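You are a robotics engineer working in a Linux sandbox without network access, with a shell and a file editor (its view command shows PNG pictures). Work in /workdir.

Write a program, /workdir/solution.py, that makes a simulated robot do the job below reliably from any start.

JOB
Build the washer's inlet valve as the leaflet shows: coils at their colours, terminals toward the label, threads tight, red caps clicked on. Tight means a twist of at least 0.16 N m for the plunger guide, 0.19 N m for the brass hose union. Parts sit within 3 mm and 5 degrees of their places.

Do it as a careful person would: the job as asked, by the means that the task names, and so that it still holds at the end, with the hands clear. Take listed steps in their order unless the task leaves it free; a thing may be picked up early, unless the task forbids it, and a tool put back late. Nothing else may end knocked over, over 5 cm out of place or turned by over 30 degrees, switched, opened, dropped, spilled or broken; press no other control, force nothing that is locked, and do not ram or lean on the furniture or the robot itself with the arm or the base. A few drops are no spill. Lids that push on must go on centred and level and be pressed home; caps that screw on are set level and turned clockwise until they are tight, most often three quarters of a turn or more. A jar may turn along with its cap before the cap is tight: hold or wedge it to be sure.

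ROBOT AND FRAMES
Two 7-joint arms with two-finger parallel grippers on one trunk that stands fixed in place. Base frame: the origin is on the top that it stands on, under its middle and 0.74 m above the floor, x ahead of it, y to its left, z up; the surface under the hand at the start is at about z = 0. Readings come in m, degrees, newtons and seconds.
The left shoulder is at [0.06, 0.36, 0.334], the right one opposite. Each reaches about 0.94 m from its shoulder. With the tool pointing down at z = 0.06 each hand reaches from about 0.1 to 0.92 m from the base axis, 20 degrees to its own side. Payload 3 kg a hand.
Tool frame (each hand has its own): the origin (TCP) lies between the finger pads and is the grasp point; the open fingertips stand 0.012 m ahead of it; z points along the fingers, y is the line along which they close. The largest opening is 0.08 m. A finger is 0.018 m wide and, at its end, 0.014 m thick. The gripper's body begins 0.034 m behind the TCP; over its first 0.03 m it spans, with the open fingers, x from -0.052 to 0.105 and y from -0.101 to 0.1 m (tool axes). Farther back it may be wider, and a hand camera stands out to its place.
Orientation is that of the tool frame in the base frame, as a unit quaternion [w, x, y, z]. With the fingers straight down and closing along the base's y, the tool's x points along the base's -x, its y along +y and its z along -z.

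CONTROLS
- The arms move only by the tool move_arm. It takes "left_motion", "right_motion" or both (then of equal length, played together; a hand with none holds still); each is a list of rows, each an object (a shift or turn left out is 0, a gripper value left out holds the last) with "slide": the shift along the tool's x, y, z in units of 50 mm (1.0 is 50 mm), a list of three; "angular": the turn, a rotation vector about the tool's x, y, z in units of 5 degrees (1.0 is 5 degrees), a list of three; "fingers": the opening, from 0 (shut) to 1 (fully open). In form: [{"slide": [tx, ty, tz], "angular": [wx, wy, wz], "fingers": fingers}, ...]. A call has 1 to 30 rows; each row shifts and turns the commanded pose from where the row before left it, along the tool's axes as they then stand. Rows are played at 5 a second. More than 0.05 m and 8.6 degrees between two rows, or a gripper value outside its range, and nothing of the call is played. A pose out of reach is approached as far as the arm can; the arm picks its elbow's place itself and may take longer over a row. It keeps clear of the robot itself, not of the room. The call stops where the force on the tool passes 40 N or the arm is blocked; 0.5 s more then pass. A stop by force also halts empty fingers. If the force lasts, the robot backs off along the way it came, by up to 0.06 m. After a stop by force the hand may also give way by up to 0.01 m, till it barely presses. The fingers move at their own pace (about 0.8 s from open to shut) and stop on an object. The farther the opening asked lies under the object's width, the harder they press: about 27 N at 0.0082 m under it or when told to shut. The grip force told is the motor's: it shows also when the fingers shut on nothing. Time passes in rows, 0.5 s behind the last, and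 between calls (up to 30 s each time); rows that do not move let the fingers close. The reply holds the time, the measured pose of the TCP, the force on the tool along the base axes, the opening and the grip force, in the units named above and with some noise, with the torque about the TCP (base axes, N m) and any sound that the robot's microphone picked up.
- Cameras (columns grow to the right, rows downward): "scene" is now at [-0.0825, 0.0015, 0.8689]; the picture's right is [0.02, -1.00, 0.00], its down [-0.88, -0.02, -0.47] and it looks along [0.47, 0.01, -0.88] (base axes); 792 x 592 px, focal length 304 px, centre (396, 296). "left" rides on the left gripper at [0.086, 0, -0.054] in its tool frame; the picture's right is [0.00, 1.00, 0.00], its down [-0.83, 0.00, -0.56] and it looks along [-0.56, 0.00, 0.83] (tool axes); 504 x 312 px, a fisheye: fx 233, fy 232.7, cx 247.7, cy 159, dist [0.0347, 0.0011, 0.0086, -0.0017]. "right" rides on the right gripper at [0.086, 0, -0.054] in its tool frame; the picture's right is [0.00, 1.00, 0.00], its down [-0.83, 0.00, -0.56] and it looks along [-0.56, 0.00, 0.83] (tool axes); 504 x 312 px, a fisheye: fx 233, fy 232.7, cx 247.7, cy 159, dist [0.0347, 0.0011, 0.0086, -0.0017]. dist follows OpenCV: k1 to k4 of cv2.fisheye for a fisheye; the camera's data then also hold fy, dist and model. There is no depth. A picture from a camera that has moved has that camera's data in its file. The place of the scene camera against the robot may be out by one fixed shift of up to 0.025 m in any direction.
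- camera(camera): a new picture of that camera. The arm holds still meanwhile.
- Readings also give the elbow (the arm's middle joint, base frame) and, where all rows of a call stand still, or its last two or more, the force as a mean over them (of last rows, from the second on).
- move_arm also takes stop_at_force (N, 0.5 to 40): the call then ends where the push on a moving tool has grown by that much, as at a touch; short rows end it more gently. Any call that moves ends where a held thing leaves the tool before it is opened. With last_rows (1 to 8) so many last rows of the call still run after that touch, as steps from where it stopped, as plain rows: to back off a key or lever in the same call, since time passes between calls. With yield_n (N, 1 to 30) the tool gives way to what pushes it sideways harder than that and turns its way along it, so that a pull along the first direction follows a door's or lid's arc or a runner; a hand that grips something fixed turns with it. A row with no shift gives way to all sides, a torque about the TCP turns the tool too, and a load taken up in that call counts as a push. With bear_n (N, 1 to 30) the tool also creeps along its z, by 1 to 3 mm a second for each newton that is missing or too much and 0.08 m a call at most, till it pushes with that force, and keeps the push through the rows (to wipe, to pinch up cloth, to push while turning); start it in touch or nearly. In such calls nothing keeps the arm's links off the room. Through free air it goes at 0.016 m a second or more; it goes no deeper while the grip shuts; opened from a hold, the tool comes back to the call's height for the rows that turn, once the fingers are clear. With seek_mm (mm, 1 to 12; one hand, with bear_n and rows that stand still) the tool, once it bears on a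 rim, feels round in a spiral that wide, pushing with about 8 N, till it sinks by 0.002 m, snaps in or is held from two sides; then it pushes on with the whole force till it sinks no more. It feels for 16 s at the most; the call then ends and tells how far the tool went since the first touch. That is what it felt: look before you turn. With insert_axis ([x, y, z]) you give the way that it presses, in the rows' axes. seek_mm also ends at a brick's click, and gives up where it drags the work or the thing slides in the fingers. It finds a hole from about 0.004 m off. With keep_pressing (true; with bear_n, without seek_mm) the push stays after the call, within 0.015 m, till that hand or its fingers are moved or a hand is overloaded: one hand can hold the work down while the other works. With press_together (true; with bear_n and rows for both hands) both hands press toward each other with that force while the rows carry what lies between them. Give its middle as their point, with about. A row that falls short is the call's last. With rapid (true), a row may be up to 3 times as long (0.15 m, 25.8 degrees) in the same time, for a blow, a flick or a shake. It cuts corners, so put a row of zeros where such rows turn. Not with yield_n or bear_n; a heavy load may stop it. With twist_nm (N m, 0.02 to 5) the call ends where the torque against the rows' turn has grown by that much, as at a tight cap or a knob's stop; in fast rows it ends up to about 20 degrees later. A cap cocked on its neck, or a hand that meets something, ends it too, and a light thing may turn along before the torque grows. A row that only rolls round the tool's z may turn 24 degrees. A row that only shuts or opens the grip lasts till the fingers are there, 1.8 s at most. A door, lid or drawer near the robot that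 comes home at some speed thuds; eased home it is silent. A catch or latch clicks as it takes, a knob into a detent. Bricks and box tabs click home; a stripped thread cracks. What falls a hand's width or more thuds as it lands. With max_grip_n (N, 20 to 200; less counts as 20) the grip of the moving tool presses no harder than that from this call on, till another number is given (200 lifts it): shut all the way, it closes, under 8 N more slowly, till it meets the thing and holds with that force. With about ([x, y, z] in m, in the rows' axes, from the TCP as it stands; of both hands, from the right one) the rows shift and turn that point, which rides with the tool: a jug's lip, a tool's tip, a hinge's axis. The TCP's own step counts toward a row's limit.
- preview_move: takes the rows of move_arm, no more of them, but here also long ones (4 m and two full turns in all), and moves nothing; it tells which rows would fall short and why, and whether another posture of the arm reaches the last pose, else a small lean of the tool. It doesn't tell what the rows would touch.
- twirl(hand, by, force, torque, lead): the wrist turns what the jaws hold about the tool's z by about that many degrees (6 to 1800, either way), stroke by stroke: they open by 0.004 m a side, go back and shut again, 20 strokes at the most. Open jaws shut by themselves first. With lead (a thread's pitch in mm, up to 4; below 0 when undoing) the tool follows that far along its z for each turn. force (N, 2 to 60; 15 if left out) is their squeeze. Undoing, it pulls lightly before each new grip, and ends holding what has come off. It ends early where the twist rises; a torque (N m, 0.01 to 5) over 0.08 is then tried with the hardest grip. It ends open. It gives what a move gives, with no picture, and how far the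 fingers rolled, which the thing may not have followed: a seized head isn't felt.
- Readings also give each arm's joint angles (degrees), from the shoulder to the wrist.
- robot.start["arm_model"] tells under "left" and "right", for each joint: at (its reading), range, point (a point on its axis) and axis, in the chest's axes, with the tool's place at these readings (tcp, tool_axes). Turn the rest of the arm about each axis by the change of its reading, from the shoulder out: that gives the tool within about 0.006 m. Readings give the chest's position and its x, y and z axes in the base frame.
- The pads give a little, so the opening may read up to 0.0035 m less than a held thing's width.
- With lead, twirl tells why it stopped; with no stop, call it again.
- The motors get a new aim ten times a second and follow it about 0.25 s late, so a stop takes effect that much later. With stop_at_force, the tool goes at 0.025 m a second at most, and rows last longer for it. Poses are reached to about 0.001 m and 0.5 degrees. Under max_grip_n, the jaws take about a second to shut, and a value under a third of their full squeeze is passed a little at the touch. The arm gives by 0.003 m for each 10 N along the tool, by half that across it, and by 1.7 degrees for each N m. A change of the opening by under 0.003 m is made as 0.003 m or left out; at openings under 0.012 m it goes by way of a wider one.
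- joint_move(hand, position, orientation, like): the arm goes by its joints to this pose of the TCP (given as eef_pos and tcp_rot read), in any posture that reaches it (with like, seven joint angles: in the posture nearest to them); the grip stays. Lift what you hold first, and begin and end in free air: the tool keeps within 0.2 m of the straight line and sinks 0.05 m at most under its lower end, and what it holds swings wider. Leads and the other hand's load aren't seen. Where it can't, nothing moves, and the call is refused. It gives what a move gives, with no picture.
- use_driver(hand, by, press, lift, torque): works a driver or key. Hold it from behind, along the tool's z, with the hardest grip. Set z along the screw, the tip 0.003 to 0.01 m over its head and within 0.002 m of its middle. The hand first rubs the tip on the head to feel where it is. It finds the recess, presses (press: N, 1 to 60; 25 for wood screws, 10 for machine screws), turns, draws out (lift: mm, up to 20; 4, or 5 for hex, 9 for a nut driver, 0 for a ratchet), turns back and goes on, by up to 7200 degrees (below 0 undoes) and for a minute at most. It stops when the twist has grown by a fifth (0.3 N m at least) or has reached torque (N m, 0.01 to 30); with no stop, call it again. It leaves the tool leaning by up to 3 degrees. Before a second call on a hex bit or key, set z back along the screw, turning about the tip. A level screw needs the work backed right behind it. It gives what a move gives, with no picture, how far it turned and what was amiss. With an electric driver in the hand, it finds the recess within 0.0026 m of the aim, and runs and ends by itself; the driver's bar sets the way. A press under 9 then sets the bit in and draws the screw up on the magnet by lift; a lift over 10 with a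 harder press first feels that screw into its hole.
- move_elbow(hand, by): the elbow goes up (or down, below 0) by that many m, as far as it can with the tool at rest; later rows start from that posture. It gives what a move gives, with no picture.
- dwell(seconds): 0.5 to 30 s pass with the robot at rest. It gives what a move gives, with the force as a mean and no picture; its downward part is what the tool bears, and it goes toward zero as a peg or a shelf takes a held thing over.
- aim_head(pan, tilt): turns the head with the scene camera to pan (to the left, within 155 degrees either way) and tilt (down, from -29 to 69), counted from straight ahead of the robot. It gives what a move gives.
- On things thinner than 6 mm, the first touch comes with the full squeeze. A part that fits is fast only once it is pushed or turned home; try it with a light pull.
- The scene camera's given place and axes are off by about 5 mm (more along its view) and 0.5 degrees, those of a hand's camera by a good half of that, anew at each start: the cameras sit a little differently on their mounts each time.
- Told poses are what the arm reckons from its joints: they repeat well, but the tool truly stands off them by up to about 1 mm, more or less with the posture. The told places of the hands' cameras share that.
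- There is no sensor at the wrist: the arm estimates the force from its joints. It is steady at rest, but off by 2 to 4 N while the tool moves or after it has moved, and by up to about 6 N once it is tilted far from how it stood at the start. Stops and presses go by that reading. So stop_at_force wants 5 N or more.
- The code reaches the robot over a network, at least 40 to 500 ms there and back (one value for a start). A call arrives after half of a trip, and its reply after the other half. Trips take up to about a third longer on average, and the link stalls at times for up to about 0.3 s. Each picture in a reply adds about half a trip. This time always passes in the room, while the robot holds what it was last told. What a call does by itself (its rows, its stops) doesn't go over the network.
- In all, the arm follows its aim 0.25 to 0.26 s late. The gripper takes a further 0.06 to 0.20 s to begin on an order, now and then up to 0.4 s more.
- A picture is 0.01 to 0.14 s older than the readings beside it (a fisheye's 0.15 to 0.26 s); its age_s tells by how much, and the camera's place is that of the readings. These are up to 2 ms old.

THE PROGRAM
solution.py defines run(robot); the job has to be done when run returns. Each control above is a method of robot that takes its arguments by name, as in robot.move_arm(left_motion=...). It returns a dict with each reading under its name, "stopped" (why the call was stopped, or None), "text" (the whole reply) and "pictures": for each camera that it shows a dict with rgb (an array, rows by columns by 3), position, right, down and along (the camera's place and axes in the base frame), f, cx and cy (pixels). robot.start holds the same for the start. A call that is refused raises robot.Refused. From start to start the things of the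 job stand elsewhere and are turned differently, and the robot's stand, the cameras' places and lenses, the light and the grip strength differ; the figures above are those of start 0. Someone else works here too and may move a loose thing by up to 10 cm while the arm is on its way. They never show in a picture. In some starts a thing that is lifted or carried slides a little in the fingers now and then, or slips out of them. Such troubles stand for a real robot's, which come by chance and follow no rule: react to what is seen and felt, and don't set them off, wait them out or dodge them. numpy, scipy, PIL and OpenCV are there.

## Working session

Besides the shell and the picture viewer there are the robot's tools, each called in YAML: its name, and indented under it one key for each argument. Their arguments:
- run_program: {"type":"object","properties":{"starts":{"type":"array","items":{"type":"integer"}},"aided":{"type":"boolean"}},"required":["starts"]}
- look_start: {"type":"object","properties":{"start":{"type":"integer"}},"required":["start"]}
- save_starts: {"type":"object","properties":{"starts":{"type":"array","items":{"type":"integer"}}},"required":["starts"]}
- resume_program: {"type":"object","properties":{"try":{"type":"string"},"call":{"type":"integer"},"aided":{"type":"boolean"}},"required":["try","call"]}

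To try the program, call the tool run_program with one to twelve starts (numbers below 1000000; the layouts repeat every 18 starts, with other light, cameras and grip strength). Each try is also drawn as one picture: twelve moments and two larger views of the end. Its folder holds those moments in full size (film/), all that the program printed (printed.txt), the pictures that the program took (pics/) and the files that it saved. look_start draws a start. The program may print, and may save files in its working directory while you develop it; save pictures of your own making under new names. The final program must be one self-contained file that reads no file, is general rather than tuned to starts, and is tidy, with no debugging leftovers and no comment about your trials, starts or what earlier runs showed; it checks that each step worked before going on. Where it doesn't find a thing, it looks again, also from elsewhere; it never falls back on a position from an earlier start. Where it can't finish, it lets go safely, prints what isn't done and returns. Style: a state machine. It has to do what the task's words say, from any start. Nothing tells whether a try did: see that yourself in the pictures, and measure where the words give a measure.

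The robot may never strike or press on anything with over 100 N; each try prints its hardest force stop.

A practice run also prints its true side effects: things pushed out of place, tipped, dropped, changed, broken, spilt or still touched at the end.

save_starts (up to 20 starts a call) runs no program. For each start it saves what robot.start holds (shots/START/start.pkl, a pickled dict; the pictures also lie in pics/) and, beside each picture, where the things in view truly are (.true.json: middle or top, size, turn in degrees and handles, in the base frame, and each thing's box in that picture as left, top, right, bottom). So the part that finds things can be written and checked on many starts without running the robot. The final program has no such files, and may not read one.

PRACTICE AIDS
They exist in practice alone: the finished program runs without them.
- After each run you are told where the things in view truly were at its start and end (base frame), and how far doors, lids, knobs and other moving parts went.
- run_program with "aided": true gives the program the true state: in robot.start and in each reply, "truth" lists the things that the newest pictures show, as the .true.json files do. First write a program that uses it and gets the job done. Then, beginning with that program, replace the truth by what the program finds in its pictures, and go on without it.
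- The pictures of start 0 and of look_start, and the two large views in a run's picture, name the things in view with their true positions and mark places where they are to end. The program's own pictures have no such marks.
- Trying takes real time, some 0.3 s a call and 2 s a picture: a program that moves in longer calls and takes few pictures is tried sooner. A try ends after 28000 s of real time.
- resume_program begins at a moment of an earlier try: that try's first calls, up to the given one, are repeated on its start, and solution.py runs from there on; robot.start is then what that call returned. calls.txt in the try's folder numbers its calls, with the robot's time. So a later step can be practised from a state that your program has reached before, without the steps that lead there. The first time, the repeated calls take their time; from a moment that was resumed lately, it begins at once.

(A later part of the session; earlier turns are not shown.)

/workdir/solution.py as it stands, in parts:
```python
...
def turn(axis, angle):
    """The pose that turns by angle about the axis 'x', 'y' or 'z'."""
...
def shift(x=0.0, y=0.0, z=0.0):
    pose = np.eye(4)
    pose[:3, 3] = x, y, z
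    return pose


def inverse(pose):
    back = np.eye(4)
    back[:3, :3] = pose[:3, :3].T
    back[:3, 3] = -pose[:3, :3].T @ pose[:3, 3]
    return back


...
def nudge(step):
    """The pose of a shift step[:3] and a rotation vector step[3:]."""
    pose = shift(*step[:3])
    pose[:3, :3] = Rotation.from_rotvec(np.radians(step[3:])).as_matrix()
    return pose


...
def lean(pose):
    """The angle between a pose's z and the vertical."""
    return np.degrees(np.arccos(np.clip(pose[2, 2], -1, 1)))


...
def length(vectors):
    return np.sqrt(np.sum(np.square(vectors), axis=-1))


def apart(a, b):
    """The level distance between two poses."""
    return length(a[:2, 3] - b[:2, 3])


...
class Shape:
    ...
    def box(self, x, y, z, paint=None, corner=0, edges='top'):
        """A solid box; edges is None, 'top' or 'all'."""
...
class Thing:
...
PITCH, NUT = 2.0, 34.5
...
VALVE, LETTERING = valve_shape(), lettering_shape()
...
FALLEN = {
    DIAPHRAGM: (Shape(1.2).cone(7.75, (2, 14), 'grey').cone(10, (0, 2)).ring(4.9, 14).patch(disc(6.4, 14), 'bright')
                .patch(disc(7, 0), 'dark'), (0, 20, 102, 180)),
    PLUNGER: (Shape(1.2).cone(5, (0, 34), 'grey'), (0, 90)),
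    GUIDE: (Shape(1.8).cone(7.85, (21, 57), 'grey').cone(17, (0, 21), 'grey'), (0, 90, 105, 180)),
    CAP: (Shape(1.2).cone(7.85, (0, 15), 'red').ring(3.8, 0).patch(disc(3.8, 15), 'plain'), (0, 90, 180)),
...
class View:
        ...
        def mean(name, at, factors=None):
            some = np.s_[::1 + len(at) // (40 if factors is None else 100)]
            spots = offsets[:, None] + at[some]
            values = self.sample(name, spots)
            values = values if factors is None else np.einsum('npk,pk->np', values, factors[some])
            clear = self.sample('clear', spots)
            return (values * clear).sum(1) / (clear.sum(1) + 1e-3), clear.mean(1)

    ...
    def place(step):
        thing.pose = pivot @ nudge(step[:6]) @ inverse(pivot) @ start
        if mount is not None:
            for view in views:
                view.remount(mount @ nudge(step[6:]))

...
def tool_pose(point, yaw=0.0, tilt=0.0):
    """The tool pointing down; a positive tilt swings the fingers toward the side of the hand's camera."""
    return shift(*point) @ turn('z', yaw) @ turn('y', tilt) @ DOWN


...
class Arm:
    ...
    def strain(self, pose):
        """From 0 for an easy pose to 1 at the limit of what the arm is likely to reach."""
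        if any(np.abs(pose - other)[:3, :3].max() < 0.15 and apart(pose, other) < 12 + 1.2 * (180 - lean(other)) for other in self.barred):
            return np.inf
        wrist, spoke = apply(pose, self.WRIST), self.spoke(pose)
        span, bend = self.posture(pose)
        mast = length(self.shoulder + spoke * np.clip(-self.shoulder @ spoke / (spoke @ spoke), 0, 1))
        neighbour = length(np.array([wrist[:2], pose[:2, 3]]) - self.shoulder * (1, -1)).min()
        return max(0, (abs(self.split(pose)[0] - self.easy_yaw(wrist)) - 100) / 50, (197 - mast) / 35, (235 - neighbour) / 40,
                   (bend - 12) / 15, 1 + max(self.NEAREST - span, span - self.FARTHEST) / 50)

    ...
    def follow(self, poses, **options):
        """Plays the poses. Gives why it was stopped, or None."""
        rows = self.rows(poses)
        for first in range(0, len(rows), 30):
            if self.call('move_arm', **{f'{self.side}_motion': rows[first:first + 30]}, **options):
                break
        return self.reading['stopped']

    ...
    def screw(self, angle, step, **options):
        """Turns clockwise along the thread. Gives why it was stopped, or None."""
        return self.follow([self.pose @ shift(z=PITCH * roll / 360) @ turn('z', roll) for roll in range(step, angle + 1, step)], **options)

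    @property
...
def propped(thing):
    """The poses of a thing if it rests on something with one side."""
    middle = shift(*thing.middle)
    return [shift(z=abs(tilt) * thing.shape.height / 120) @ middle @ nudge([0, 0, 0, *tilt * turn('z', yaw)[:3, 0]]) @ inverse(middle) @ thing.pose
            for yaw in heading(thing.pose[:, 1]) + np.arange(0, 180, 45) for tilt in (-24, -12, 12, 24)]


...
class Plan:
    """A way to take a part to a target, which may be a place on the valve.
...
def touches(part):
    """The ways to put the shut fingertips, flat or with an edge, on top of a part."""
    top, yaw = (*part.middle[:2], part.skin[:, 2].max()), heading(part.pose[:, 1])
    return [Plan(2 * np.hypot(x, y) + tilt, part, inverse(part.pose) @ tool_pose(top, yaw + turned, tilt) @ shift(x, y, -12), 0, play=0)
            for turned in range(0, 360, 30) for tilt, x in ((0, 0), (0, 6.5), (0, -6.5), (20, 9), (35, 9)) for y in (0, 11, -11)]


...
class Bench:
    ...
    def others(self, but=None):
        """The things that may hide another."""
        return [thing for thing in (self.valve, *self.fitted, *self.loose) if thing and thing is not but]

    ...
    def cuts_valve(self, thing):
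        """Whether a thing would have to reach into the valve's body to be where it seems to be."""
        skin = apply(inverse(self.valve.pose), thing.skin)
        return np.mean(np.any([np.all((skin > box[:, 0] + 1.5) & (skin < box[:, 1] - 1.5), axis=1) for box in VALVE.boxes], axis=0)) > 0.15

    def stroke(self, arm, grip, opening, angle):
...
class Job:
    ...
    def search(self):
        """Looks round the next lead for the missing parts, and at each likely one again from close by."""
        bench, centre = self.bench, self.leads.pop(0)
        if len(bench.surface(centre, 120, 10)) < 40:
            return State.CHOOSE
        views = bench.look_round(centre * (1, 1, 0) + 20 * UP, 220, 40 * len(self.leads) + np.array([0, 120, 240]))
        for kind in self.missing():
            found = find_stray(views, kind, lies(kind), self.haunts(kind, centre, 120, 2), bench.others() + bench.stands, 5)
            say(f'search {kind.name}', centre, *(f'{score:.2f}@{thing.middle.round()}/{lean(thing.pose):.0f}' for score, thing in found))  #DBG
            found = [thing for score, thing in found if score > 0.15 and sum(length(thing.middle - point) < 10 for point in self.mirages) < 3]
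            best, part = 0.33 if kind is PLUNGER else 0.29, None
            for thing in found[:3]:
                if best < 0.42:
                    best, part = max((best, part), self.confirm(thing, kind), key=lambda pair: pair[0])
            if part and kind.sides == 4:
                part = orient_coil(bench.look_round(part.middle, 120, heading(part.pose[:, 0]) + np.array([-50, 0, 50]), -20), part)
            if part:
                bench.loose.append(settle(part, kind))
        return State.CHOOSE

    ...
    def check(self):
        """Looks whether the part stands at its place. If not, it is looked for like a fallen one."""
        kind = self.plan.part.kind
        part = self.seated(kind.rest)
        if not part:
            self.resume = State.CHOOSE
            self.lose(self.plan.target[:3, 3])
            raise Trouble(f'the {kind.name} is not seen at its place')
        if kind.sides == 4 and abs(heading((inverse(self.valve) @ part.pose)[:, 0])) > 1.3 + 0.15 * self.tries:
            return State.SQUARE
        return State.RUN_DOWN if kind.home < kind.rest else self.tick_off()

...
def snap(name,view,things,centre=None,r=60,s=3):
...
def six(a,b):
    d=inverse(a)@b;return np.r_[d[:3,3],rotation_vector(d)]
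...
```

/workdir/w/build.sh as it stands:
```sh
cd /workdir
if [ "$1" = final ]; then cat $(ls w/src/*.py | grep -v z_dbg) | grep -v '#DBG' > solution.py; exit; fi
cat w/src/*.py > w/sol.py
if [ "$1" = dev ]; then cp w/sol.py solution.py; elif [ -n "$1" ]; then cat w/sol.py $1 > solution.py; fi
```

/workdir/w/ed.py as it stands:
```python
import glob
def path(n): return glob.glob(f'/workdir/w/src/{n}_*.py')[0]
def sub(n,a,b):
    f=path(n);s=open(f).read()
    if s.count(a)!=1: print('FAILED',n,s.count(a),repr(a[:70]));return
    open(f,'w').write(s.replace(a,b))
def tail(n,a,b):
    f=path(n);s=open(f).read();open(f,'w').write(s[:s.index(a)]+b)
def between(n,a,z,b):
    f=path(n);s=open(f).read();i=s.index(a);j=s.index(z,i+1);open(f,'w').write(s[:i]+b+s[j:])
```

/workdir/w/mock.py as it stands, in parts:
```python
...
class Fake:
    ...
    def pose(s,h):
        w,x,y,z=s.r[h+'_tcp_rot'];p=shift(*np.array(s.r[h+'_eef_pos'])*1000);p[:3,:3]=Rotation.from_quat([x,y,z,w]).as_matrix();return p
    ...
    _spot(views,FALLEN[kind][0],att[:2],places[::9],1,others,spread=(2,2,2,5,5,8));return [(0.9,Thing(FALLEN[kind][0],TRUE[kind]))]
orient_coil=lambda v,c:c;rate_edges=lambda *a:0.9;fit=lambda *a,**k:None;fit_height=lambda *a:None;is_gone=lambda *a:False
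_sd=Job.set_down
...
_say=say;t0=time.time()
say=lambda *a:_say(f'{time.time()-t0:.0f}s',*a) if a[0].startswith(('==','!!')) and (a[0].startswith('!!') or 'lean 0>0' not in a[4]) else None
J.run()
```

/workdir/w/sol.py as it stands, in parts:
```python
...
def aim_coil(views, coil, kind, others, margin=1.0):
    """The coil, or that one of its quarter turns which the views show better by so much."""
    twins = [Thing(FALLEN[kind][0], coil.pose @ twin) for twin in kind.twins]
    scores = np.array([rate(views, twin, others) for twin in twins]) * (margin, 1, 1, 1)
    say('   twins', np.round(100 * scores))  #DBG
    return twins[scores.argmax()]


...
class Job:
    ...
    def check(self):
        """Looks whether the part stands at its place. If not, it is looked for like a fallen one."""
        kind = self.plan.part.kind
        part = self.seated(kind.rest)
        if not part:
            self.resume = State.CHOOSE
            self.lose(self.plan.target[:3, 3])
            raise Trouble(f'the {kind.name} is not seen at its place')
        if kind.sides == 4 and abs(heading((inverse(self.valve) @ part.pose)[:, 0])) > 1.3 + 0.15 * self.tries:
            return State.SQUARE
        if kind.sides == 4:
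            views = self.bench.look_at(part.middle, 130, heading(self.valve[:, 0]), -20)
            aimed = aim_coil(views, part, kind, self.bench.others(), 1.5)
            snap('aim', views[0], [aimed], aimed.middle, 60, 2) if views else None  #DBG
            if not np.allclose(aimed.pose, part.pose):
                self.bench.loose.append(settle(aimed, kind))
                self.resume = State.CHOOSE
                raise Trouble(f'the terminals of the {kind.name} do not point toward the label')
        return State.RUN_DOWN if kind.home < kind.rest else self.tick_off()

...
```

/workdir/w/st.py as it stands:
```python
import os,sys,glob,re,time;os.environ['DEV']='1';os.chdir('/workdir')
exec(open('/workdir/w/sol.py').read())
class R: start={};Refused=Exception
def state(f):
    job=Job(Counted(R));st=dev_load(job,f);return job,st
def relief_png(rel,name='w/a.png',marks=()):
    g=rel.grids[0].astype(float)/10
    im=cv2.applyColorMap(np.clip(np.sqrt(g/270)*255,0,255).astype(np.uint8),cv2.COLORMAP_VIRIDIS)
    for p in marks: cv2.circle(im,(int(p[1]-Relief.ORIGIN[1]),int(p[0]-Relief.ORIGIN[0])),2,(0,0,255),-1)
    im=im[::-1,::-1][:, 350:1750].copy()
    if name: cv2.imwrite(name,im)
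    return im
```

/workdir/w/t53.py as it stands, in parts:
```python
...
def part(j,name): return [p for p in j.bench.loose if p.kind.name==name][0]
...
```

```bash
cd /workdir/w; python3 - <<'E'
from ed import *
sub('i',"self.bench.others(), 1.5)","self.bench.others(), 1.4)")
sub('f','''        if any(np.abs(pose - other)[:3, :3].max() < 0.15 and apart(pose, other) < 12 + 1.2 * (180 - lean(other)) for other in self.barred):
''','''        if any(np.abs(pose - other)[:3, :3].max() < 0.15 and apart(pose, other) < 12 + 1.2 * (180 - lean(other))
               for other in self.barred):
''')
sub('f','''        return self.follow([self.pose @ shift(z=PITCH * roll / 360) @ turn('z', roll) for roll in range(step, angle + 1, step)], **options)
''','''        rolls = range(step, angle + 1, step)
        return self.follow([self.pose @ shift(z=PITCH * roll / 360) @ turn('z', roll) for roll in rolls], **options)
''')
sub('g','''    return [shift(z=abs(tilt) * thing.shape.height / 120) @ middle @ nudge([0, 0, 0, *tilt * turn('z', yaw)[:3, 0]]) @ inverse(middle) @ thing.pose
''','''    return [shift(z=abs(tilt) * thing.shape.height / 120) @ middle @ nudge([0, 0, 0, *tilt * turn('z', yaw)[:3, 0]])
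            @ inverse(middle) @ thing.pose
''')
sub('h','''    return [Plan(2 * np.hypot(x, y) + tilt, part, inverse(part.pose) @ tool_pose(top, yaw + turned, tilt) @ shift(x, y, -12), 0, play=0)
''','''    back = inverse(part.pose)
    return [Plan(2 * np.hypot(x, y) + tilt, part, back @ tool_pose(top, yaw + turned, tilt) @ shift(x, y, -12), 0, play=0)
''')
sub('h','''        return np.mean(np.any([np.all((skin > box[:, 0] + 1.5) & (skin < box[:, 1] - 1.5), axis=1) for box in VALVE.boxes], axis=0)) > 0.15
''','''        inside = [np.all((skin > box[:, 0] + 1.5) & (skin < box[:, 1] - 1.5), axis=1) for box in VALVE.boxes]
        return np.any(inside, axis=0).mean() > 0.15
''')
sub('i','''            found = [thing for score, thing in found if score > 0.15 and sum(length(thing.middle - point) < 10 for point in self.mirages) < 3]
''','''            found = [thing for score, thing in found
                     if score > 0.15 and sum(length(thing.middle - point) < 10 for point in self.mirages) < 3]
''')
sub('i','''        """Looks whether the part stands at its place. If not, it is looked for like a fallen one."""''','''        """Looks whether the part stands at its place, a coil the right way round. If not, it has to be fitted again."""''')
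E
bash build.sh; cd ..; cat > w/t59.py <<'E'
s=open('/workdir/w/mock.py').read().replace("orient_coil=lambda v,c:c;","orient_coil=lambda v,c:c;_aim=aim_coil;FLAG=[1]\ndef aim_coil(v,c,k,o,m=1):\n    _aim(v,c,k,o,m);return Thing(FALLEN[k][0],c.pose@turn('z',90*(m>1 and bool(FLAG) and FLAG.pop())))\n").replace("(a[0].startswith('!!') or 'lean 0>0' not in a[4])","(a[0].startswith('!!') or 'coil' in a[0])")
exec(s)
E
DEV=1 timeout 120 python3 -u w/t59.py runs/058_start81/st_494.pkl "green coil:204,-60,0,40" 2>&1 | cut -c1-170; bash w/build.sh final; python3 -m py_compile solution.py; wc -l solution.py; grep -c "say(\|snap(\|dev_\|six(\|DBG\|Counted\|open(" solution.py
```

```text
0s == [494] yellow coil t0 right cost 25 at [ 357.9 -263.8    4. ] lean 0>0 yaw 1>-0 tilt -0>-0 aside 0 to [364.6  -1.   63. ] q3 0.70
CHECK: the terminals of the yellow coil do not point toward the label
1s !! CHECK: the terminals of the yellow coil do not point toward the label
2s == [523] yellow coil t0 right cost 9 at [366.  -1.  63.] lean 0>0 yaw 90>-0 tilt -0>-0 aside 0 to [364.6  -1.   63. ] q3 0.70
3s == [550] blue coil t0 left cost 51 at [ 282.4 -273.4    4. ] lean 0>0 yaw -75>-90 tilt -0>-0 aside 0 to [364.7  57.   63. ] q3 5.70
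7s == [581] green coil t0 right cost 151 at [ 206.9 -282.9    4. ] lean 0>0 yaw 11>-0 tilt 47>47 aside 0 to [170.8  39.3   0. ] q3 0.70
SET_DOWN: mock
8s !! SET_DOWN: mock
16s == [627] green coil t0 right cost 7 at [204. -60.   0.] lean 0>0 yaw 130>90 tilt -0>-0 aside 0 to [364.5 -59.   63. ] q3 0.70
The inlet valve is built.
2084 solution.py
0
```

run_program:
  starts: [83,84,85,86,87,88]

```text
start 83: the program ran to its end; ended at 1822 s after 854 calls; force stops 0; side effects: none; picture: runs/059_start83/film.png
truly, at the start (base frame, m): rubber diaphragm middle [0.244, 0.307, 0.011], turned 74.0 degrees; steel plunger middle [0.245, 0.238, 0.021], turned 74.0 degrees; blue coil middle [0.353, -0.262, 0.017], turned -92.0 degrees; rubber diaphragm middle [0.288, 0.294, 0.011], turned 74.0 degrees; steel plunger middle [0.293, 0.224, 0.021], turned 74.0 degrees; yellow coil middle [0.428, -0.273, 0.017], turned -106.0 degrees; rubber diaphragm middle [0.332, 0.281, 0.011], turned 74.0 degrees; steel plunger middle [0.341, 0.21, 0.021], turned 74.0 degrees; green coil middle [0.278, -0.248, 0.017], turned -96.0 degrees; clamp bar middle [0.474, -0.002, 0.017], turned -87.0 degrees; flow limiter middle [0.383, 0.266, 0.017], turned 74.0 degrees; mesh strainer middle [0.408, 0.19, 0.015], turned 74.0 degrees; plunger guide middle [0.286, -0.183, 0.033], turned 80.0 degrees; plunger guide middle [0.351, -0.195, 0.033], turned 80.0 degrees; plunger guide middle [0.416, -0.206, 0.033], turned 80.0 degrees; push cap middle [0.483, -0.217, 0.012], turned 80.0 degrees
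truly, at the end (base frame, m): blue coil middle [0.359, 0.058, 0.076], turned -90.0 degrees; yellow coil middle [0.359, 0.0, 0.076], turned -90.0 degrees; green coil middle [0.359, -0.058, 0.076], turned -90.0 degrees; clamp bar middle [0.366, 0.0, 0.092], turned -90.0 degrees; plunger guide middle [0.365, -0.058, 0.071], turned 66.0 degrees; plunger guide middle [0.365, 0.0, 0.071], turned 93.0 degrees; plunger guide middle [0.365, 0.058, 0.071], turned 114.0 degrees; push cap middle [0.365, 0.102, 0.102], turned 81.0 degrees; push cap middle [0.365, -0.102, 0.102], turned 82.0 degrees; brass hose union middle [0.303, 0.0, 0.069], turned 75.0 degrees; thumb nut middle [0.323, 0.612, 0.088], turned -90.0 degrees; pump housing middle [0.311, 0.56, 0.091], turned -90.0 degrees; thumb nut middle [0.323, 0.508, 0.088], turned -90.0 degrees; red scrap tray middle [0.333, 0.73, 0.015], turned -90.0 degrees; drain pump leaflet middle [0.612, 0.56, 0.133], turned -90.0 degrees; new impeller middle [0.313, 0.42, 0.012], turned -70.0 degrees
GRASP: the part slipped out of the fingers
The inlet valve is built.

start 84: the program ran to its end; ended at 1639 s after 816 calls; force stops 0; side effects: none; picture: runs/059_start84/film.png
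truly, at the start (base frame, m): rubber diaphragm middle [0.19, 0.255, 0.011], turned 105.0 degrees; steel plunger middle [0.227, 0.197, 0.021], turned 105.0 degrees; blue coil middle [0.346, -0.284, 0.017], turned -80.0 degrees; rubber diaphragm middle [0.235, 0.268, 0.011], turned 105.0 degrees; steel plunger middle [0.275, 0.21, 0.021], turned 105.0 degrees; yellow coil middle [0.422, -0.279, 0.017], turned -94.0 degrees; rubber diaphragm middle [0.279, 0.28, 0.011], turned 105.0 degrees; steel plunger middle [0.324, 0.224, 0.021], turned 105.0 degrees; green coil middle [0.27, -0.286, 0.017], turned -84.0 degrees; clamp bar middle [0.475, -0.019, 0.017], turned -90.0 degrees; flow limiter middle [0.33, 0.294, 0.017], turned 105.0 degrees; mesh strainer middle [0.391, 0.243, 0.015], turned 105.0 degrees; plunger guide middle [0.264, -0.22, 0.033], turned 92.0 degrees; plunger guide middle [0.33, -0.218, 0.033], turned 92.0 degrees; plunger guide middle [0.396, -0.216, 0.033], turned 92.0 degrees; push cap middle [0.464, -0.213, 0.012], turned 92.0 degrees
truly, at the end (base frame, m): blue coil middle [0.358, 0.058, 0.076], turned -90.0 degrees; yellow coil middle [0.359, 0.001, 0.076], turned -90.0 degrees; green coil middle [0.359, -0.057, 0.076], turned -90.0 degrees; clamp bar middle [0.365, 0.0, 0.092], turned -90.0 degrees; flow limiter middle [0.302, 0.0, 0.049], turned 89.0 degrees; mesh strainer middle [0.302, 0.0, 0.066], turned 45.0 degrees; plunger guide middle [0.365, -0.058, 0.071], turned 92.0 degrees; plunger guide middle [0.365, 0.0, 0.071], turned 92.0 degrees; plunger guide middle [0.365, 0.058, 0.071], turned 91.0 degrees; push cap middle [0.365, 0.102, 0.102], turned 92.0 degrees; push cap middle [0.365, -0.102, 0.102], turned 92.0 degrees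; brass hose union middle [0.303, 0.0, 0.069], turned 93.0 degrees; thumb nut middle [0.323, 0.612, 0.088], turned -90.0 degrees; pump housing middle [0.311, 0.56, 0.091], turned -90.0 degrees; thumb nut middle [0.323, 0.508, 0.088], turned -90.0 degrees; red scrap tray middle [0.333, 0.73, 0.015], turned -90.0 degrees
The inlet valve is built.

start 85: the program ran to its end; ended at 2823 s after 1175 calls; force stops 0; side effects: none; picture: runs/059_start85/film.png
truly, at the start (base frame, m): rubber diaphragm middle [0.223, 0.292, 0.011], turned 85.0 degrees; steel plunger middle [0.238, 0.224, 0.021], turned 85.0 degrees; blue coil middle [0.337, -0.286, 0.017], turned -72.0 degrees; rubber diaphragm middle [0.269, 0.288, 0.011], turned 85.0 degrees; steel plunger middle [0.288, 0.22, 0.021], turned 85.0 degrees; yellow coil middle [0.412, -0.271, 0.017], turned -86.0 degrees; rubber diaphragm middle [0.315, 0.284, 0.011], turned 85.0 degrees; steel plunger middle [0.338, 0.216, 0.021], turned 85.0 degrees; green coil middle [0.262, -0.3, 0.017], turned -76.0 degrees; clamp bar middle [0.468, 0.038, 0.017], turned -82.0 degrees; flow limiter middle [0.368, 0.28, 0.017], turned 85.0 degrees; mesh strainer middle [0.407, 0.211, 0.015], turned 85.0 degrees; plunger guide middle [0.247, -0.236, 0.033], turned 100.0 degrees; plunger guide middle [0.312, -0.224, 0.033], turned 100.0 degrees; plunger guide middle [0.377, -0.212, 0.033], turned 100.0 degrees; push cap middle [0.444, -0.2, 0.012], turned 100.0 degrees
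truly, at the end (base frame, m): blue coil middle [0.359, 0.058, 0.076], turned -90.0 degrees; yellow coil middle [0.359, 0.0, 0.076], turned -90.0 degrees; green coil middle [0.359, -0.058, 0.076], turned -90.0 degrees; clamp bar middle [0.366, 0.0, 0.092], turned -90.0 degrees; plunger guide middle [0.365, -0.058, 0.071], turned 57.0 degrees; plunger guide middle [0.365, 0.0, 0.071], turned 95.0 degrees; plunger guide middle [0.365, 0.058, 0.071], turned 104.0 degrees; push cap middle [0.365, -0.102, 0.102], turned 102.0 degrees; push cap middle [0.365, 0.102, 0.102], turned 97.0 degrees; brass hose union middle [0.303, 0.0, 0.069], turned 78.0 degrees; thumb nut middle [0.323, 0.612, 0.088], turned -90.0 degrees; pump housing middle [0.311, 0.56, 0.091], turned -90.0 degrees; thumb nut middle [0.323, 0.508, 0.088], turned -90.0 degrees; red scrap tray middle [0.333, 0.73, 0.015], turned -90.0 degrees; drain pump leaflet middle [0.612, 0.56, 0.133], turned -90.0 degrees; new impeller middle [0.313, 0.42, 0.012], turned -70.0 degrees
INSERT: the part slipped out of the fingers
GRASP: the blue coil is not in the fingers
RECOVER: the part slipped out of the fingers
GRASP: the right hand did not get where it was sent
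The inlet valve is built.

start 86: the program ran to its end; ended at 1726 s after 845 calls; force stops 0; side effects: none; picture: runs/059_start86/film.png
truly, at the start (base frame, m): rubber diaphragm middle [0.166, 0.255, 0.011], turned 99.0 degrees; blue coil middle [0.296, -0.298, 0.017], turned -73.0 degrees; rubber diaphragm middle [0.211, 0.263, 0.011], turned 99.0 degrees; yellow coil middle [0.371, -0.284, 0.017], turned -87.0 degrees; rubber diaphragm middle [0.257, 0.27, 0.011], turned 99.0 degrees; steel plunger middle [0.295, 0.21, 0.021], turned 99.0 degrees; green coil middle [0.221, -0.31, 0.017], turned -77.0 degrees; clamp bar middle [0.461, 0.007, 0.017], turned -92.0 degrees; flow limiter middle [0.309, 0.279, 0.017], turned 99.0 degrees; mesh strainer middle [0.364, 0.221, 0.015], turned 99.0 degrees; plunger guide middle [0.207, -0.246, 0.033], turned 99.0 degrees; plunger guide middle [0.272, -0.235, 0.033], turned 99.0 degrees; plunger guide middle [0.337, -0.224, 0.033], turned 99.0 degrees; push cap middle [0.404, -0.213, 0.012], turned 99.0 degrees; push cap middle [0.422, -0.271, 0.012], turned 99.0 degrees; brass hose union middle [0.36, 0.287, 0.032], turned 99.0 degrees
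truly, at the end (base frame, m): blue coil middle [0.359, 0.058, 0.076], turned -90.0 degrees; yellow coil middle [0.358, 0.001, 0.076], turned -90.0 degrees; green coil middle [0.358, -0.058, 0.076], turned -90.0 degrees; clamp bar middle [0.365, 0.0, 0.092], turned -90.0 degrees; mesh strainer middle [0.303, 0.0, 0.066], turned 55.0 degrees; plunger guide middle [0.365, -0.058, 0.071], turned 100.0 degrees; plunger guide middle [0.365, 0.0, 0.071], turned 102.0 degrees; plunger guide middle [0.365, 0.058, 0.071], turned 100.0 degrees; push cap middle [0.365, -0.102, 0.102], turned 98.0 degrees; push cap middle [0.365, 0.102, 0.102], turned 94.0 degrees; brass hose union middle [0.303, 0.0, 0.069], turned 93.0 degrees; thumb nut middle [0.323, 0.612, 0.088], turned -90.0 degrees; pump housing middle [0.311, 0.56, 0.091], turned -90.0 degrees; thumb nut middle [0.323, 0.508, 0.088], turned -90.0 degrees; red scrap tray middle [0.333, 0.73, 0.015], turned -90.0 degrees; drain pump leaflet middle [0.611, 0.56, 0.133], turned -90.0 degrees
The inlet valve is built.

start 87: the program ran to its end; ended at 1841 s after 939 calls; force stops 2, the hardest at 43 N; side effects: none; picture: runs/059_start87/film.png
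truly, at the start (base frame, m): rubber diaphragm middle [0.227, -0.205, 0.011], turned 80.0 degrees; steel plunger middle [0.235, -0.273, 0.021], turned 80.0 degrees; blue coil middle [0.245, -0.776, 0.017], turned -84.0 degrees; rubber diaphragm middle [0.272, -0.213, 0.011], turned 80.0 degrees; steel plunger middle [0.284, -0.282, 0.021], turned 80.0 degrees; yellow coil middle [0.321, -0.777, 0.017], turned -98.0 degrees; rubber diaphragm middle [0.318, -0.221, 0.011], turned 80.0 degrees; steel plunger middle [0.333, -0.291, 0.021], turned 80.0 degrees; green coil middle [0.169, -0.773, 0.017], turned -88.0 degrees; clamp bar middle [0.471, -0.526, 0.017], turned -92.0 degrees; flow limiter middle [0.37, -0.23, 0.017], turned 80.0 degrees; mesh strainer middle [0.402, -0.303, 0.015], turned 80.0 degrees; plunger guide middle [0.167, -0.707, 0.033], turned 88.0 degrees; plunger guide middle [0.233, -0.709, 0.033], turned 88.0 degrees; plunger guide middle [0.299, -0.712, 0.033], turned 88.0 degrees; push cap middle [0.367, -0.714, 0.012], turned 88.0 degrees
truly, at the end (base frame, m): rubber diaphragm middle [0.365, -0.558, 0.053], turned 81.0 degrees; steel plunger middle [0.366, -0.558, 0.068], turned 79.0 degrees; blue coil middle [0.358, -0.442, 0.076], turned -92.0 degrees; rubber diaphragm middle [0.365, -0.5, 0.053], turned 80.0 degrees; steel plunger middle [0.365, -0.5, 0.068], turned 79.0 degrees; yellow coil middle [0.359, -0.5, 0.076], turned -90.0 degrees; rubber diaphragm middle [0.365, -0.442, 0.053], turned 27.0 degrees; steel plunger middle [0.365, -0.442, 0.068], turned 19.0 degrees; green coil middle [0.359, -0.558, 0.076], turned -90.0 degrees; clamp bar middle [0.365, -0.5, 0.092], turned 90.0 degrees; flow limiter middle [0.303, -0.5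, 0.049], turned 77.0 degrees; mesh strainer middle [0.303, -0.5, 0.066], turned 50.0 degrees; plunger guide middle [0.365, -0.442, 0.071], turned 87.0 degrees; plunger guide middle [0.365, -0.5, 0.071], turned 88.0 degrees; plunger guide middle [0.365, -0.558, 0.071], turned 89.0 degrees; push cap middle [0.365, -0.398, 0.102], turned 105.0 degrees
LOCATE: the red cap is no longer where it was
CHECK: the terminals of the blue coil do not point toward the label
CHECK: the terminals of the blue coil do not point toward the label
CHECK: the terminals of the blue coil do not point toward the label
CHECK: the terminals of the blue coil do not point toward the label
The inlet valve is built.

start 88: the program ran to its end; ended at 2307 s after 1001 calls; force stops 1, the hardest at 40 N; side effects: none; picture: runs/059_start88/film.png
truly, at the start (base frame, m): rubber diaphragm middle [0.209, -0.247, 0.011], turned 93.0 degrees; steel plunger middle [0.232, -0.312, 0.021], turned 93.0 degrees; blue coil middle [0.205, -0.762, 0.017], turned -99.0 degrees; rubber diaphragm middle [0.255, -0.245, 0.011], turned 93.0 degrees; steel plunger middle [0.282, -0.309, 0.021], turned 93.0 degrees; yellow coil middle [0.278, -0.783, 0.017], turned -113.0 degrees; rubber diaphragm middle [0.301, -0.242, 0.011], turned 93.0 degrees; steel plunger middle [0.332, -0.307, 0.021], turned 93.0 degrees; green coil middle [0.132, -0.739, 0.017], turned -103.0 degrees; clamp bar middle [0.477, -0.506, 0.017], turned -102.0 degrees; flow limiter middle [0.353, -0.24, 0.017], turned 93.0 degrees; mesh strainer middle [0.402, -0.304, 0.015], turned 93.0 degrees; plunger guide middle [0.149, -0.675, 0.033], turned 73.0 degrees; plunger guide middle [0.212, -0.695, 0.033],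 turned 73.0 degrees; plunger guide middle [0.275, -0.715, 0.033], turned 73.0 degrees; push cap middle [0.339, -0.735, 0.012], turned 73.0 degrees
truly, at the end (base frame, m): blue coil middle [0.359, -0.442, 0.076], turned -89.0 degrees; rubber diaphragm middle [0.365, -0.5, 0.053], turned 95.0 degrees; steel plunger middle [0.365, -0.5, 0.068], turned 92.0 degrees; yellow coil middle [0.358, -0.499, 0.076], turned -90.0 degrees; rubber diaphragm middle [0.365, -0.442, 0.053], turned 77.0 degrees; steel plunger middle [0.365, -0.442, 0.068], turned 33.0 degrees; green coil middle [0.358, -0.558, 0.076], turned -90.0 degrees; clamp bar middle [0.365, -0.5, 0.092], turned -90.0 degrees; flow limiter middle [0.303, -0.5, 0.049], turned 93.0 degrees; mesh strainer middle [0.304, -0.5, 0.066], turned 124.0 degrees; plunger guide middle [0.365, -0.442, 0.071], turned 72.0 degrees; plunger guide middle [0.365, -0.558, 0.071], turned 74.0 degrees; plunger guide middle [0.365, -0.5, 0.071], turned 72.0 degrees; push cap middle [0.365, -0.398, 0.102], turned 74.0 degrees; push cap middle [0.365, -0.602, 0.102], turned 71.0 degrees; brass hose union middle [0.303, -0.5, 0.069], turned 93.0 degrees
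TIGHTEN: the hose union is not tight at its seat
TIGHTEN: the hose union is not tight at its seat
The inlet valve is built.
```

```bash
cd /workdir; ls; ls runs | tail -8; wc -l solution.py; cat runs/059_start87/printed.txt; echo ----; cat runs/059_start88/printed.txt
```

```text
__pycache__
pics
runs
shots
solution.py
start0
w
058_start81
058_start82
059_start83
059_start84
059_start85
059_start86
059_start87
059_start88
2084 solution.py
LOCATE: the red cap is no longer where it was
CHECK: the terminals of the blue coil do not point toward the label
CHECK: the terminals of the blue coil do not point toward the label
CHECK: the terminals of the blue coil do not point toward the label
CHECK: the terminals of the blue coil do not point toward the label
The inlet valve is built.
----
TIGHTEN: the hose union is not tight at its seat
TIGHTEN: the hose union is not tight at its seat
The inlet valve is built.
```

```bash
cd /workdir; ls w/src; grep -n "def check" -A95 w/src/i_job.py
```

```text
a_head.py
b_shape.py
c_models.py
d_view.py
e_room.py
f_arm.py
g_find.py
h_bench.py
i_job.py
z_dbg.py
469:    def check(self):
470-        """Looks whether the part stands at its place, a coil the right way round. If not, it has to be fitted again."""
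471-        kind = self.plan.part.kind
472-        part = self.seated(kind.rest)
473-        if not part:
474-            self.resume = State.CHOOSE
475-            self.lose(self.plan.target[:3, 3])
476-            raise Trouble(f'the {kind.name} is not seen at its place')
477-        if kind.sides == 4 and abs(heading((inverse(self.valve) @ part.pose)[:, 0])) > 1.3 + 0.15 * self.tries:
478-            return State.SQUARE
479-        if kind.sides == 4:
480-            views = self.bench.look_at(part.middle, 130, heading(self.valve[:, 0]), -20)
481-            aimed = aim_coil(views, part, kind, self.bench.others(), 1.4)
482-            snap('aim', views[0], [aimed], aimed.middle, 60, 2) if views else None  #DBG
483-            if not np.allclose(aimed.pose, part.pose):
484-                self.bench.loose.append(settle(aimed, kind))
485-                self.resume = State.CHOOSE
486-                raise Trouble(f'the terminals of the {kind.name} do not point toward the label')
487-        return State.RUN_DOWN if kind.home < kind.rest else self.tick_off()
488-
489-    def square(self):
490-        """Turns a coil true, which may roll on its guide as it is let go, by bringing the fingers just onto its faces."""
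491-        arm, kind = self.plan.arm, self.plan.part.kind
492-        self.tries += 2
493-        if self.tries > self.TRIES:
494-            raise Trouble(f'the {kind.name} does not stay true')
495-        grip = self.seat(self.plan.place, kind.rest, self.valve) @ self.plan.grip
496-        self.bench.use(arm)
497-        arm.fingers(kind.width + 8)
498-        self.bench.travel(arm, shift(z=25) @ grip)
499-        if arm.lower(grip, 2) and arm.pose[2, 3] > grip[2, 3] + 1.5:
500-            raise Trouble('the fingers met something on their way down')
501-        arm.fingers(kind.width)
502-        self.let_go()
503-        return State.CHECK
504-
505-    def tick_off(self):
506-        place = self.plan.place
507-        self.bench.fitted.append(Part(place.shape, self.seat(place, place.kind.home), place.kind))
508-        self.steps[0].remove(place)
509-        self.steps = [step for step in self.steps if step]
510-        self.tries = 0
511-        return State.CHOOSE
512-
513-    def straddle(self, grip, width, angle):
514-        """Brings the open fingers down round the part at its place, turned so that a stroke has room. Gives that pose."""
515-        arm, kind = self.plan.arm, self.plan.part.kind
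516-        self.bench.use(arm)
517-        grip = self.bench.stroke(arm, grip, width + 8, angle)
518-        say('   stroke', arm.split(grip)[0], self.bench.relief().room(grip, width + 8))  #DBG
519-        arm.fingers(width + 10)
520-        self.bench.swing_elbow(arm, grip)
521-        self.bench.travel(arm, shift(z=kind.rest + kind.shape.height + 25 - grip[2, 3]) @ grip)
522-        if arm.lower(shift(z=9) @ grip, 2.5, 8) or (arm.lower(grip) and arm.pose[2, 3] > grip[2, 3] + 2):
523-            say('   met', six(grip, arm.pose), arm.reading[arm.side + '_wrist_force'], arm.reading['stopped'])  #DBG
524-            raise Trouble('the fingers met something on their way down')
525-        return grip
526-
527-    def run_down(self):
528-        """Spins the part down its thread by its slim top, which leaves room for long strokes."""
529-        self.resume = State.RUN_DOWN
530-        arm, kind = self.plan.arm, self.plan.part.kind
531-        angle, depth = 180 if kind is GUIDE else 80, kind.rest - kind.home
532-        grip = self.straddle(self.seat(self.plan.place, kind.rest, self.valve) @ grip_pose(kind, 0), kind.width, angle)
533-        for sunk in np.arange(0, depth + 1, PITCH * angle / 360):
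534-            arm.step(shift(z=-min(sunk, depth)) @ grip)
535-            arm.fingers(0, self.SLIPPING)
536-            arm.screw(angle, 5)
537-            say('   run', sunk, arm.reading['stopped'], arm.pose[2, 3] - grip[2, 3], arm.reading[arm.side + '_wrist_force'], arm.opening, arm.heard) if arm.reading['stopped'] or arm.heard else None  #DBG
538-            arm.fingers(kind.width + 8)
539-        arm.rise(kind.shape.height - kind.tips + 20)
540-        return State.TIGHTEN
541-
542-    def tighten(self):
543-        """Turns the part by its nut till the twist rises twice running, and each time on till the fingers slip."""
544-        arm, kind = self.plan.arm, self.plan.part.kind
545-        grip = self.straddle(self.seat(self.plan.place, kind.home, self.valve) @ tool_pose((0, 0, kind.shape.height - 31)), NUT, 30)
546-        rises = 0
547-        for _ in range(20):
548-            arm.fingers(0, self.SLIPPING)
549-            rises = rises + 1 if 'torque' in (arm.screw(20, 2, twist_nm=0.2) or '') else 0
550-            say('   turn', rises, six(grip, arm.pose), arm.opening, (arm.reading['stopped'] or '')[:60], arm.heard)  #DBG
551-            arm.screw(10, 2)
552-            arm.fingers(NUT + 8)
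553-            if rises == 2:
554-                break
555-            arm.step(grip)
556-        arm.rise(68)
557-        if rises < 2 or not self.seated(kind.home):
558-            self.tries += 4
559-            raise Trouble(f'the {kind.name} is not tight at its seat')
560-        return self.tick_off()
561-
562-    def recover(self):
563-        """Puts a part that is still held back where it came from; else lets go and takes the hand up."""
564-        if self.hold is not None:
```

```bash
cd /workdir; grep -n "def aim_coil" -B2 -A40 w/src/*.py; sed -n 1,140p w/src/i_job.py
```

```text
w/src/g_find.py-117-
w/src/g_find.py-118-
w/src/g_find.py:119:def aim_coil(views, coil, kind, others, margin=1.0):
w/src/g_find.py-120-    """The coil, or that one of its quarter turns which the views show better by so much."""
w/src/g_find.py-121-    twins = [Thing(FALLEN[kind][0], coil.pose @ twin) for twin in kind.twins]
w/src/g_find.py-122-    scores = np.array([rate(views, twin, others) for twin in twins]) * (margin, 1, 1, 1)
w/src/g_find.py-123-    say('   twins', np.round(100 * scores))  #DBG
w/src/g_find.py-124-    return twins[scores.argmax()]
w/src/g_find.py-125-
w/src/g_find.py-126-
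w/src/g_find.py-127-def orient_coil(views, coil):
w/src/g_find.py-128-    """The coil or its reverse. The ends look the same, but the black terminal block sits nearer the top."""
w/src/g_find.py-129-    face, colour = coil.pose @ shift(-18, 0, 13), coil.shape.paints[0]
w/src/g_find.py-130-    facing = [view for view in views if apply(inverse(face), view.eye)[0] < -0.35 * length(view.eye - face[:3, 3])]
w/src/g_find.py-131-    bands = (apply(face, [(0, y, z) for y in range(-8, 9, 2)]) for z in (5, -5))
w/src/g_find.py-132-    upper, lower = (max((view.sample(colour, view.project(band)).mean() for view in facing), default=0) for band in bands)
w/src/g_find.py-133-    say('   terminals', len(facing), upper, lower)  #DBG
w/src/g_find.py-134-    return reverse(coil) if upper > lower + 0.45 else coil
w/src/g_find.py-135-
w/src/g_find.py-136-
w/src/g_find.py-137-def propped(thing):
w/src/g_find.py-138-    """The poses of a thing if it rests on something with one side."""
w/src/g_find.py-139-    middle = shift(*thing.middle)
w/src/g_find.py-140-    return [shift(z=abs(tilt) * thing.shape.height / 120) @ middle @ nudge([0, 0, 0, *tilt * turn('z', yaw)[:3, 0]])
w/src/g_find.py-141-            @ inverse(middle) @ thing.pose
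w/src/g_find.py-142-            for yaw in heading(thing.pose[:, 1]) + np.arange(0, 180, 45) for tilt in (-24, -12, 12, 24)]
w/src/g_find.py-143-
w/src/g_find.py-144-
w/src/g_find.py-145-def settle(thing, kind):
w/src/g_find.py-146-    """The part that a thing is: upright if it nearly is, and if round, with its y axis level."""
w/src/g_find.py-147-    axis = thing.pose[:3, 2] * (-1 if kind is PLUNGER and thing.pose[2, 2] < 0 else 1)
w/src/g_find.py-148-    tilt = np.degrees(np.arccos(np.clip(axis[2], -1, 1)))
w/src/g_find.py-149-    if tilt < 8:
w/src/g_find.py-150-        turned = turn('z', heading(thing.pose[:, 0]) * bool(kind.sides))
w/src/g_find.py-151-    else:
w/src/g_find.py-152-        turned = attitude(thing.pose) if kind.sides else turn('z', heading(axis)) @ turn('y', tilt)
w/src/g_find.py-153-    return Part(kind.shape if tilt < 8 else thing.shape, shift(*thing.middle - apply(turned, thing.shape.middle)) @ turned, kind)


# ---------------------------------------------------------------- the job

class State(Enum):
    FIND_VALVE = auto()
    SURVEY = auto()
    CHOOSE = auto()
    SEARCH = auto()
    INSPECT = auto()
    LOCATE = auto()
    DRAG = auto()
    GRASP = auto()
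    INSERT = auto()
    SET_DOWN = auto()
    CHECK = auto()
    SQUARE = auto()
    RUN_DOWN = auto()
    TIGHTEN = auto()
    RECOVER = auto()
    FINISH = auto()
    DONE = auto()


class Job:
    """Each state is a method of the same name that gives the next state. A Trouble leads to RECOVER."""
    TRIES = 16        # so many plans and troubles are borne for one part
    SLIPPING = 22     # N: with this grip the fingers slip on a nut at about twice the twist that counts as tight

    def __init__(self, robot):
        self.robot, self.bench = robot, Bench(robot)
        self.steps = None                       # what is still to be fitted
        self.plan, self.origin = None, None     # the move under way, and where its part was taken from
        self.hold = None                        # the part's pose in the tool's frame
        self.near_view, self.valve = None, None
        self.leads, self.mirages = [], []       # where to look for missing parts, and where one was seen but not got
        self.doubtful = False                   # whether a fitted part may have been knocked off
        self.resume, self.tries = State.FIND_VALVE, 0

    def run(self):
        state = State.FIND_VALVE
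        state = dev_resume(self, state)  #DBG
        while state is not State.DONE:
            dev_save(self, state)  #DBG
            try:
                state = getattr(self, state.name.lower())()
            except (Trouble, self.robot.Refused) as trouble:
                print(f'{state.name}: {trouble}')
                say(f'!! {state.name}: {trouble}')  #DBG
                self.tries += 1
                self.doubtful |= state in (State.INSERT, State.CHECK, State.SET_DOWN, State.DRAG)
                if isinstance(trouble, Dropped) and self.hold is not None:
                    self.hold = None
                    self.lose(self.arm.pose[:3, 3], self.origin[:3, 3])
                state = State.DONE if state is State.FINISH else State.RECOVER if self.tries < self.TRIES else State.FINISH
        if self.steps is None:
            print('Not done: nothing has been fitted.')
        elif self.steps:
            print('Not done:', ', '.join(place.kind.name for step in self.steps for place in step))
        else:
            print('The inlet valve is built.')

    @property
    def arm(self):
        return self.bench.arm

    def find_valve(self):
        """Looks with the head, with the arms put elsewhere each time, till the valve shows plainly."""
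        bench, found = self.bench, []
        lookouts = [(), *((arm, arm.parking) for arm in bench.arms[::-1]),
                    *((arm, tool_pose((420, 50 * arm.sign, 380), -40 * arm.sign)) for arm in bench.arms)]
        bench.arm, bench.valve, bench.ground = None, None, TALLEST
        for lookout in lookouts:
            if lookout:
                for arm in bench.arms:
                    if arm is not lookout[0]:
                        bench.park(arm)
                bench.travel(*lookout)
            view = View(self.robot.camera(camera='scene')['pictures']['scene'])
            found.append(find_valve(view, (220, -750), (560, 750), 3, (-8, 0, 8)))
            say('scene', found[-1][0], found[-1][1].pose[:2, 3])  #DBG
            if found[-1][0] > 0.3:
                break
        bench.valve = max(found, key=lambda pair: pair[0])[1]
        bench.ground = np.maximum(wall(bench.valve, 150), 115)
        if not bench.able():
            raise Trouble('no valve is seen within reach')
        bench.use(min(bench.able(), key=lambda arm: length(bench.valve.pose[:2, 3] - arm.shoulder)))
        self.resume = State.SURVEY
        return State.SURVEY

    def survey(self):
        """Finds the bar, the trays, the free bench, the parts on the trays and the colours of the seats."""
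        bench, valve = self.bench, self.bench.valve
        views, yaw = list(bench.views), heading(valve.pose[:, 0])
        for side in (1, -1):
            views += bench.look_at(apply(valve.pose, (-40, 270 * side, 0)), 300, yaw + 20 * self.tries)
            if side > 0:
                views += bench.look_at(apply(valve.pose, (-20, 0, 30)), 200, yaw + 20 * self.tries, 15)
        colours = seat_colours(views, valve)
        bars = spot(views, BAR.shape, [turn('z', yaw + turned) for turned in range(-30, 31, 4)],
                    apply(valve.pose, grid((60, -90), (170, 90), 2.5)) + REST_TOP * UP, 1, [valve])
        if not colours or not bars or bars[0][0] < BAR.least:
            raise Trouble('the bar or the coloured dots are not seen')
        bench.loose = [Part(BAR.shape, bars[0][1].pose, BAR)]
        bench.stands = [Thing(RESTS, shift(z=-REST_TOP) @ bars[0][1].pose)]
        bench.trays, _ = map_bench(views, valve, bench.loose + bench.stands)
        if len(bench.trays) < 2:
            raise Trouble('the trays are not seen')
        bench.ground = wall(valve, 150) + 70
        close = [view for tray in bench.trays for view in self.look_over(tray)]
        bench.trays, bench.ground = map_bench(views + close, valve, bench.loose + bench.stands)
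        self.steps = leaflet(colours)
        places = np.vstack([apply(tray.pose, grid(*(tray.shape.boxes[0][:2].T * 0.9), 1.5)) for tray in bench.trays])
        bench.loose += find_parts(close, self.missing(), places + TRAY_FLOOR * UP, [valve])
        bench.stands += [Thing(HOLDER, part.pose) for part in bench.loose if part.kind is PLUNGER]
        say('survey', colours, [kind.name for kind in self.missing()], self.arm.reading['time'])  #DBG
        self.lose(*(apply(tray.pose, (along, 0, 0)) for tray in bench.trays for along in (-70, 70)))
        self.tries = 0
        return State.CHOOSE

    def look_over(self, tray):
        ends = sorted((apply(tray.pose, (along, 0, 10)) for along in (-85, 0, 85)), key=lambda point: point[0])
        return [view for point in ends for view in self.bench.look_at(point, 190)]

    def lose(self, *points):
        """Notes that parts may be missing: they are to be looked for round the points, and then all over the bench."""
        everywhere = apply(self.bench.valve.pose, grid((-200, -320), (120, 320), 160))
        self.leads = 2 * [*points, *sorted(everywhere, key=lambda point: length(point - points[0]))]

    def missing(self):
        kinds = [place.kind for step in self.steps for place in step]
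        for part in self.bench.loose:
            kinds.remove(part.kind)
        return kinds

    def due(self):
        """The loose parts of the step that comes next."""
        return [part for part in self.bench.loose if any(part.kind is place.kind for place in self.steps[0])]
```

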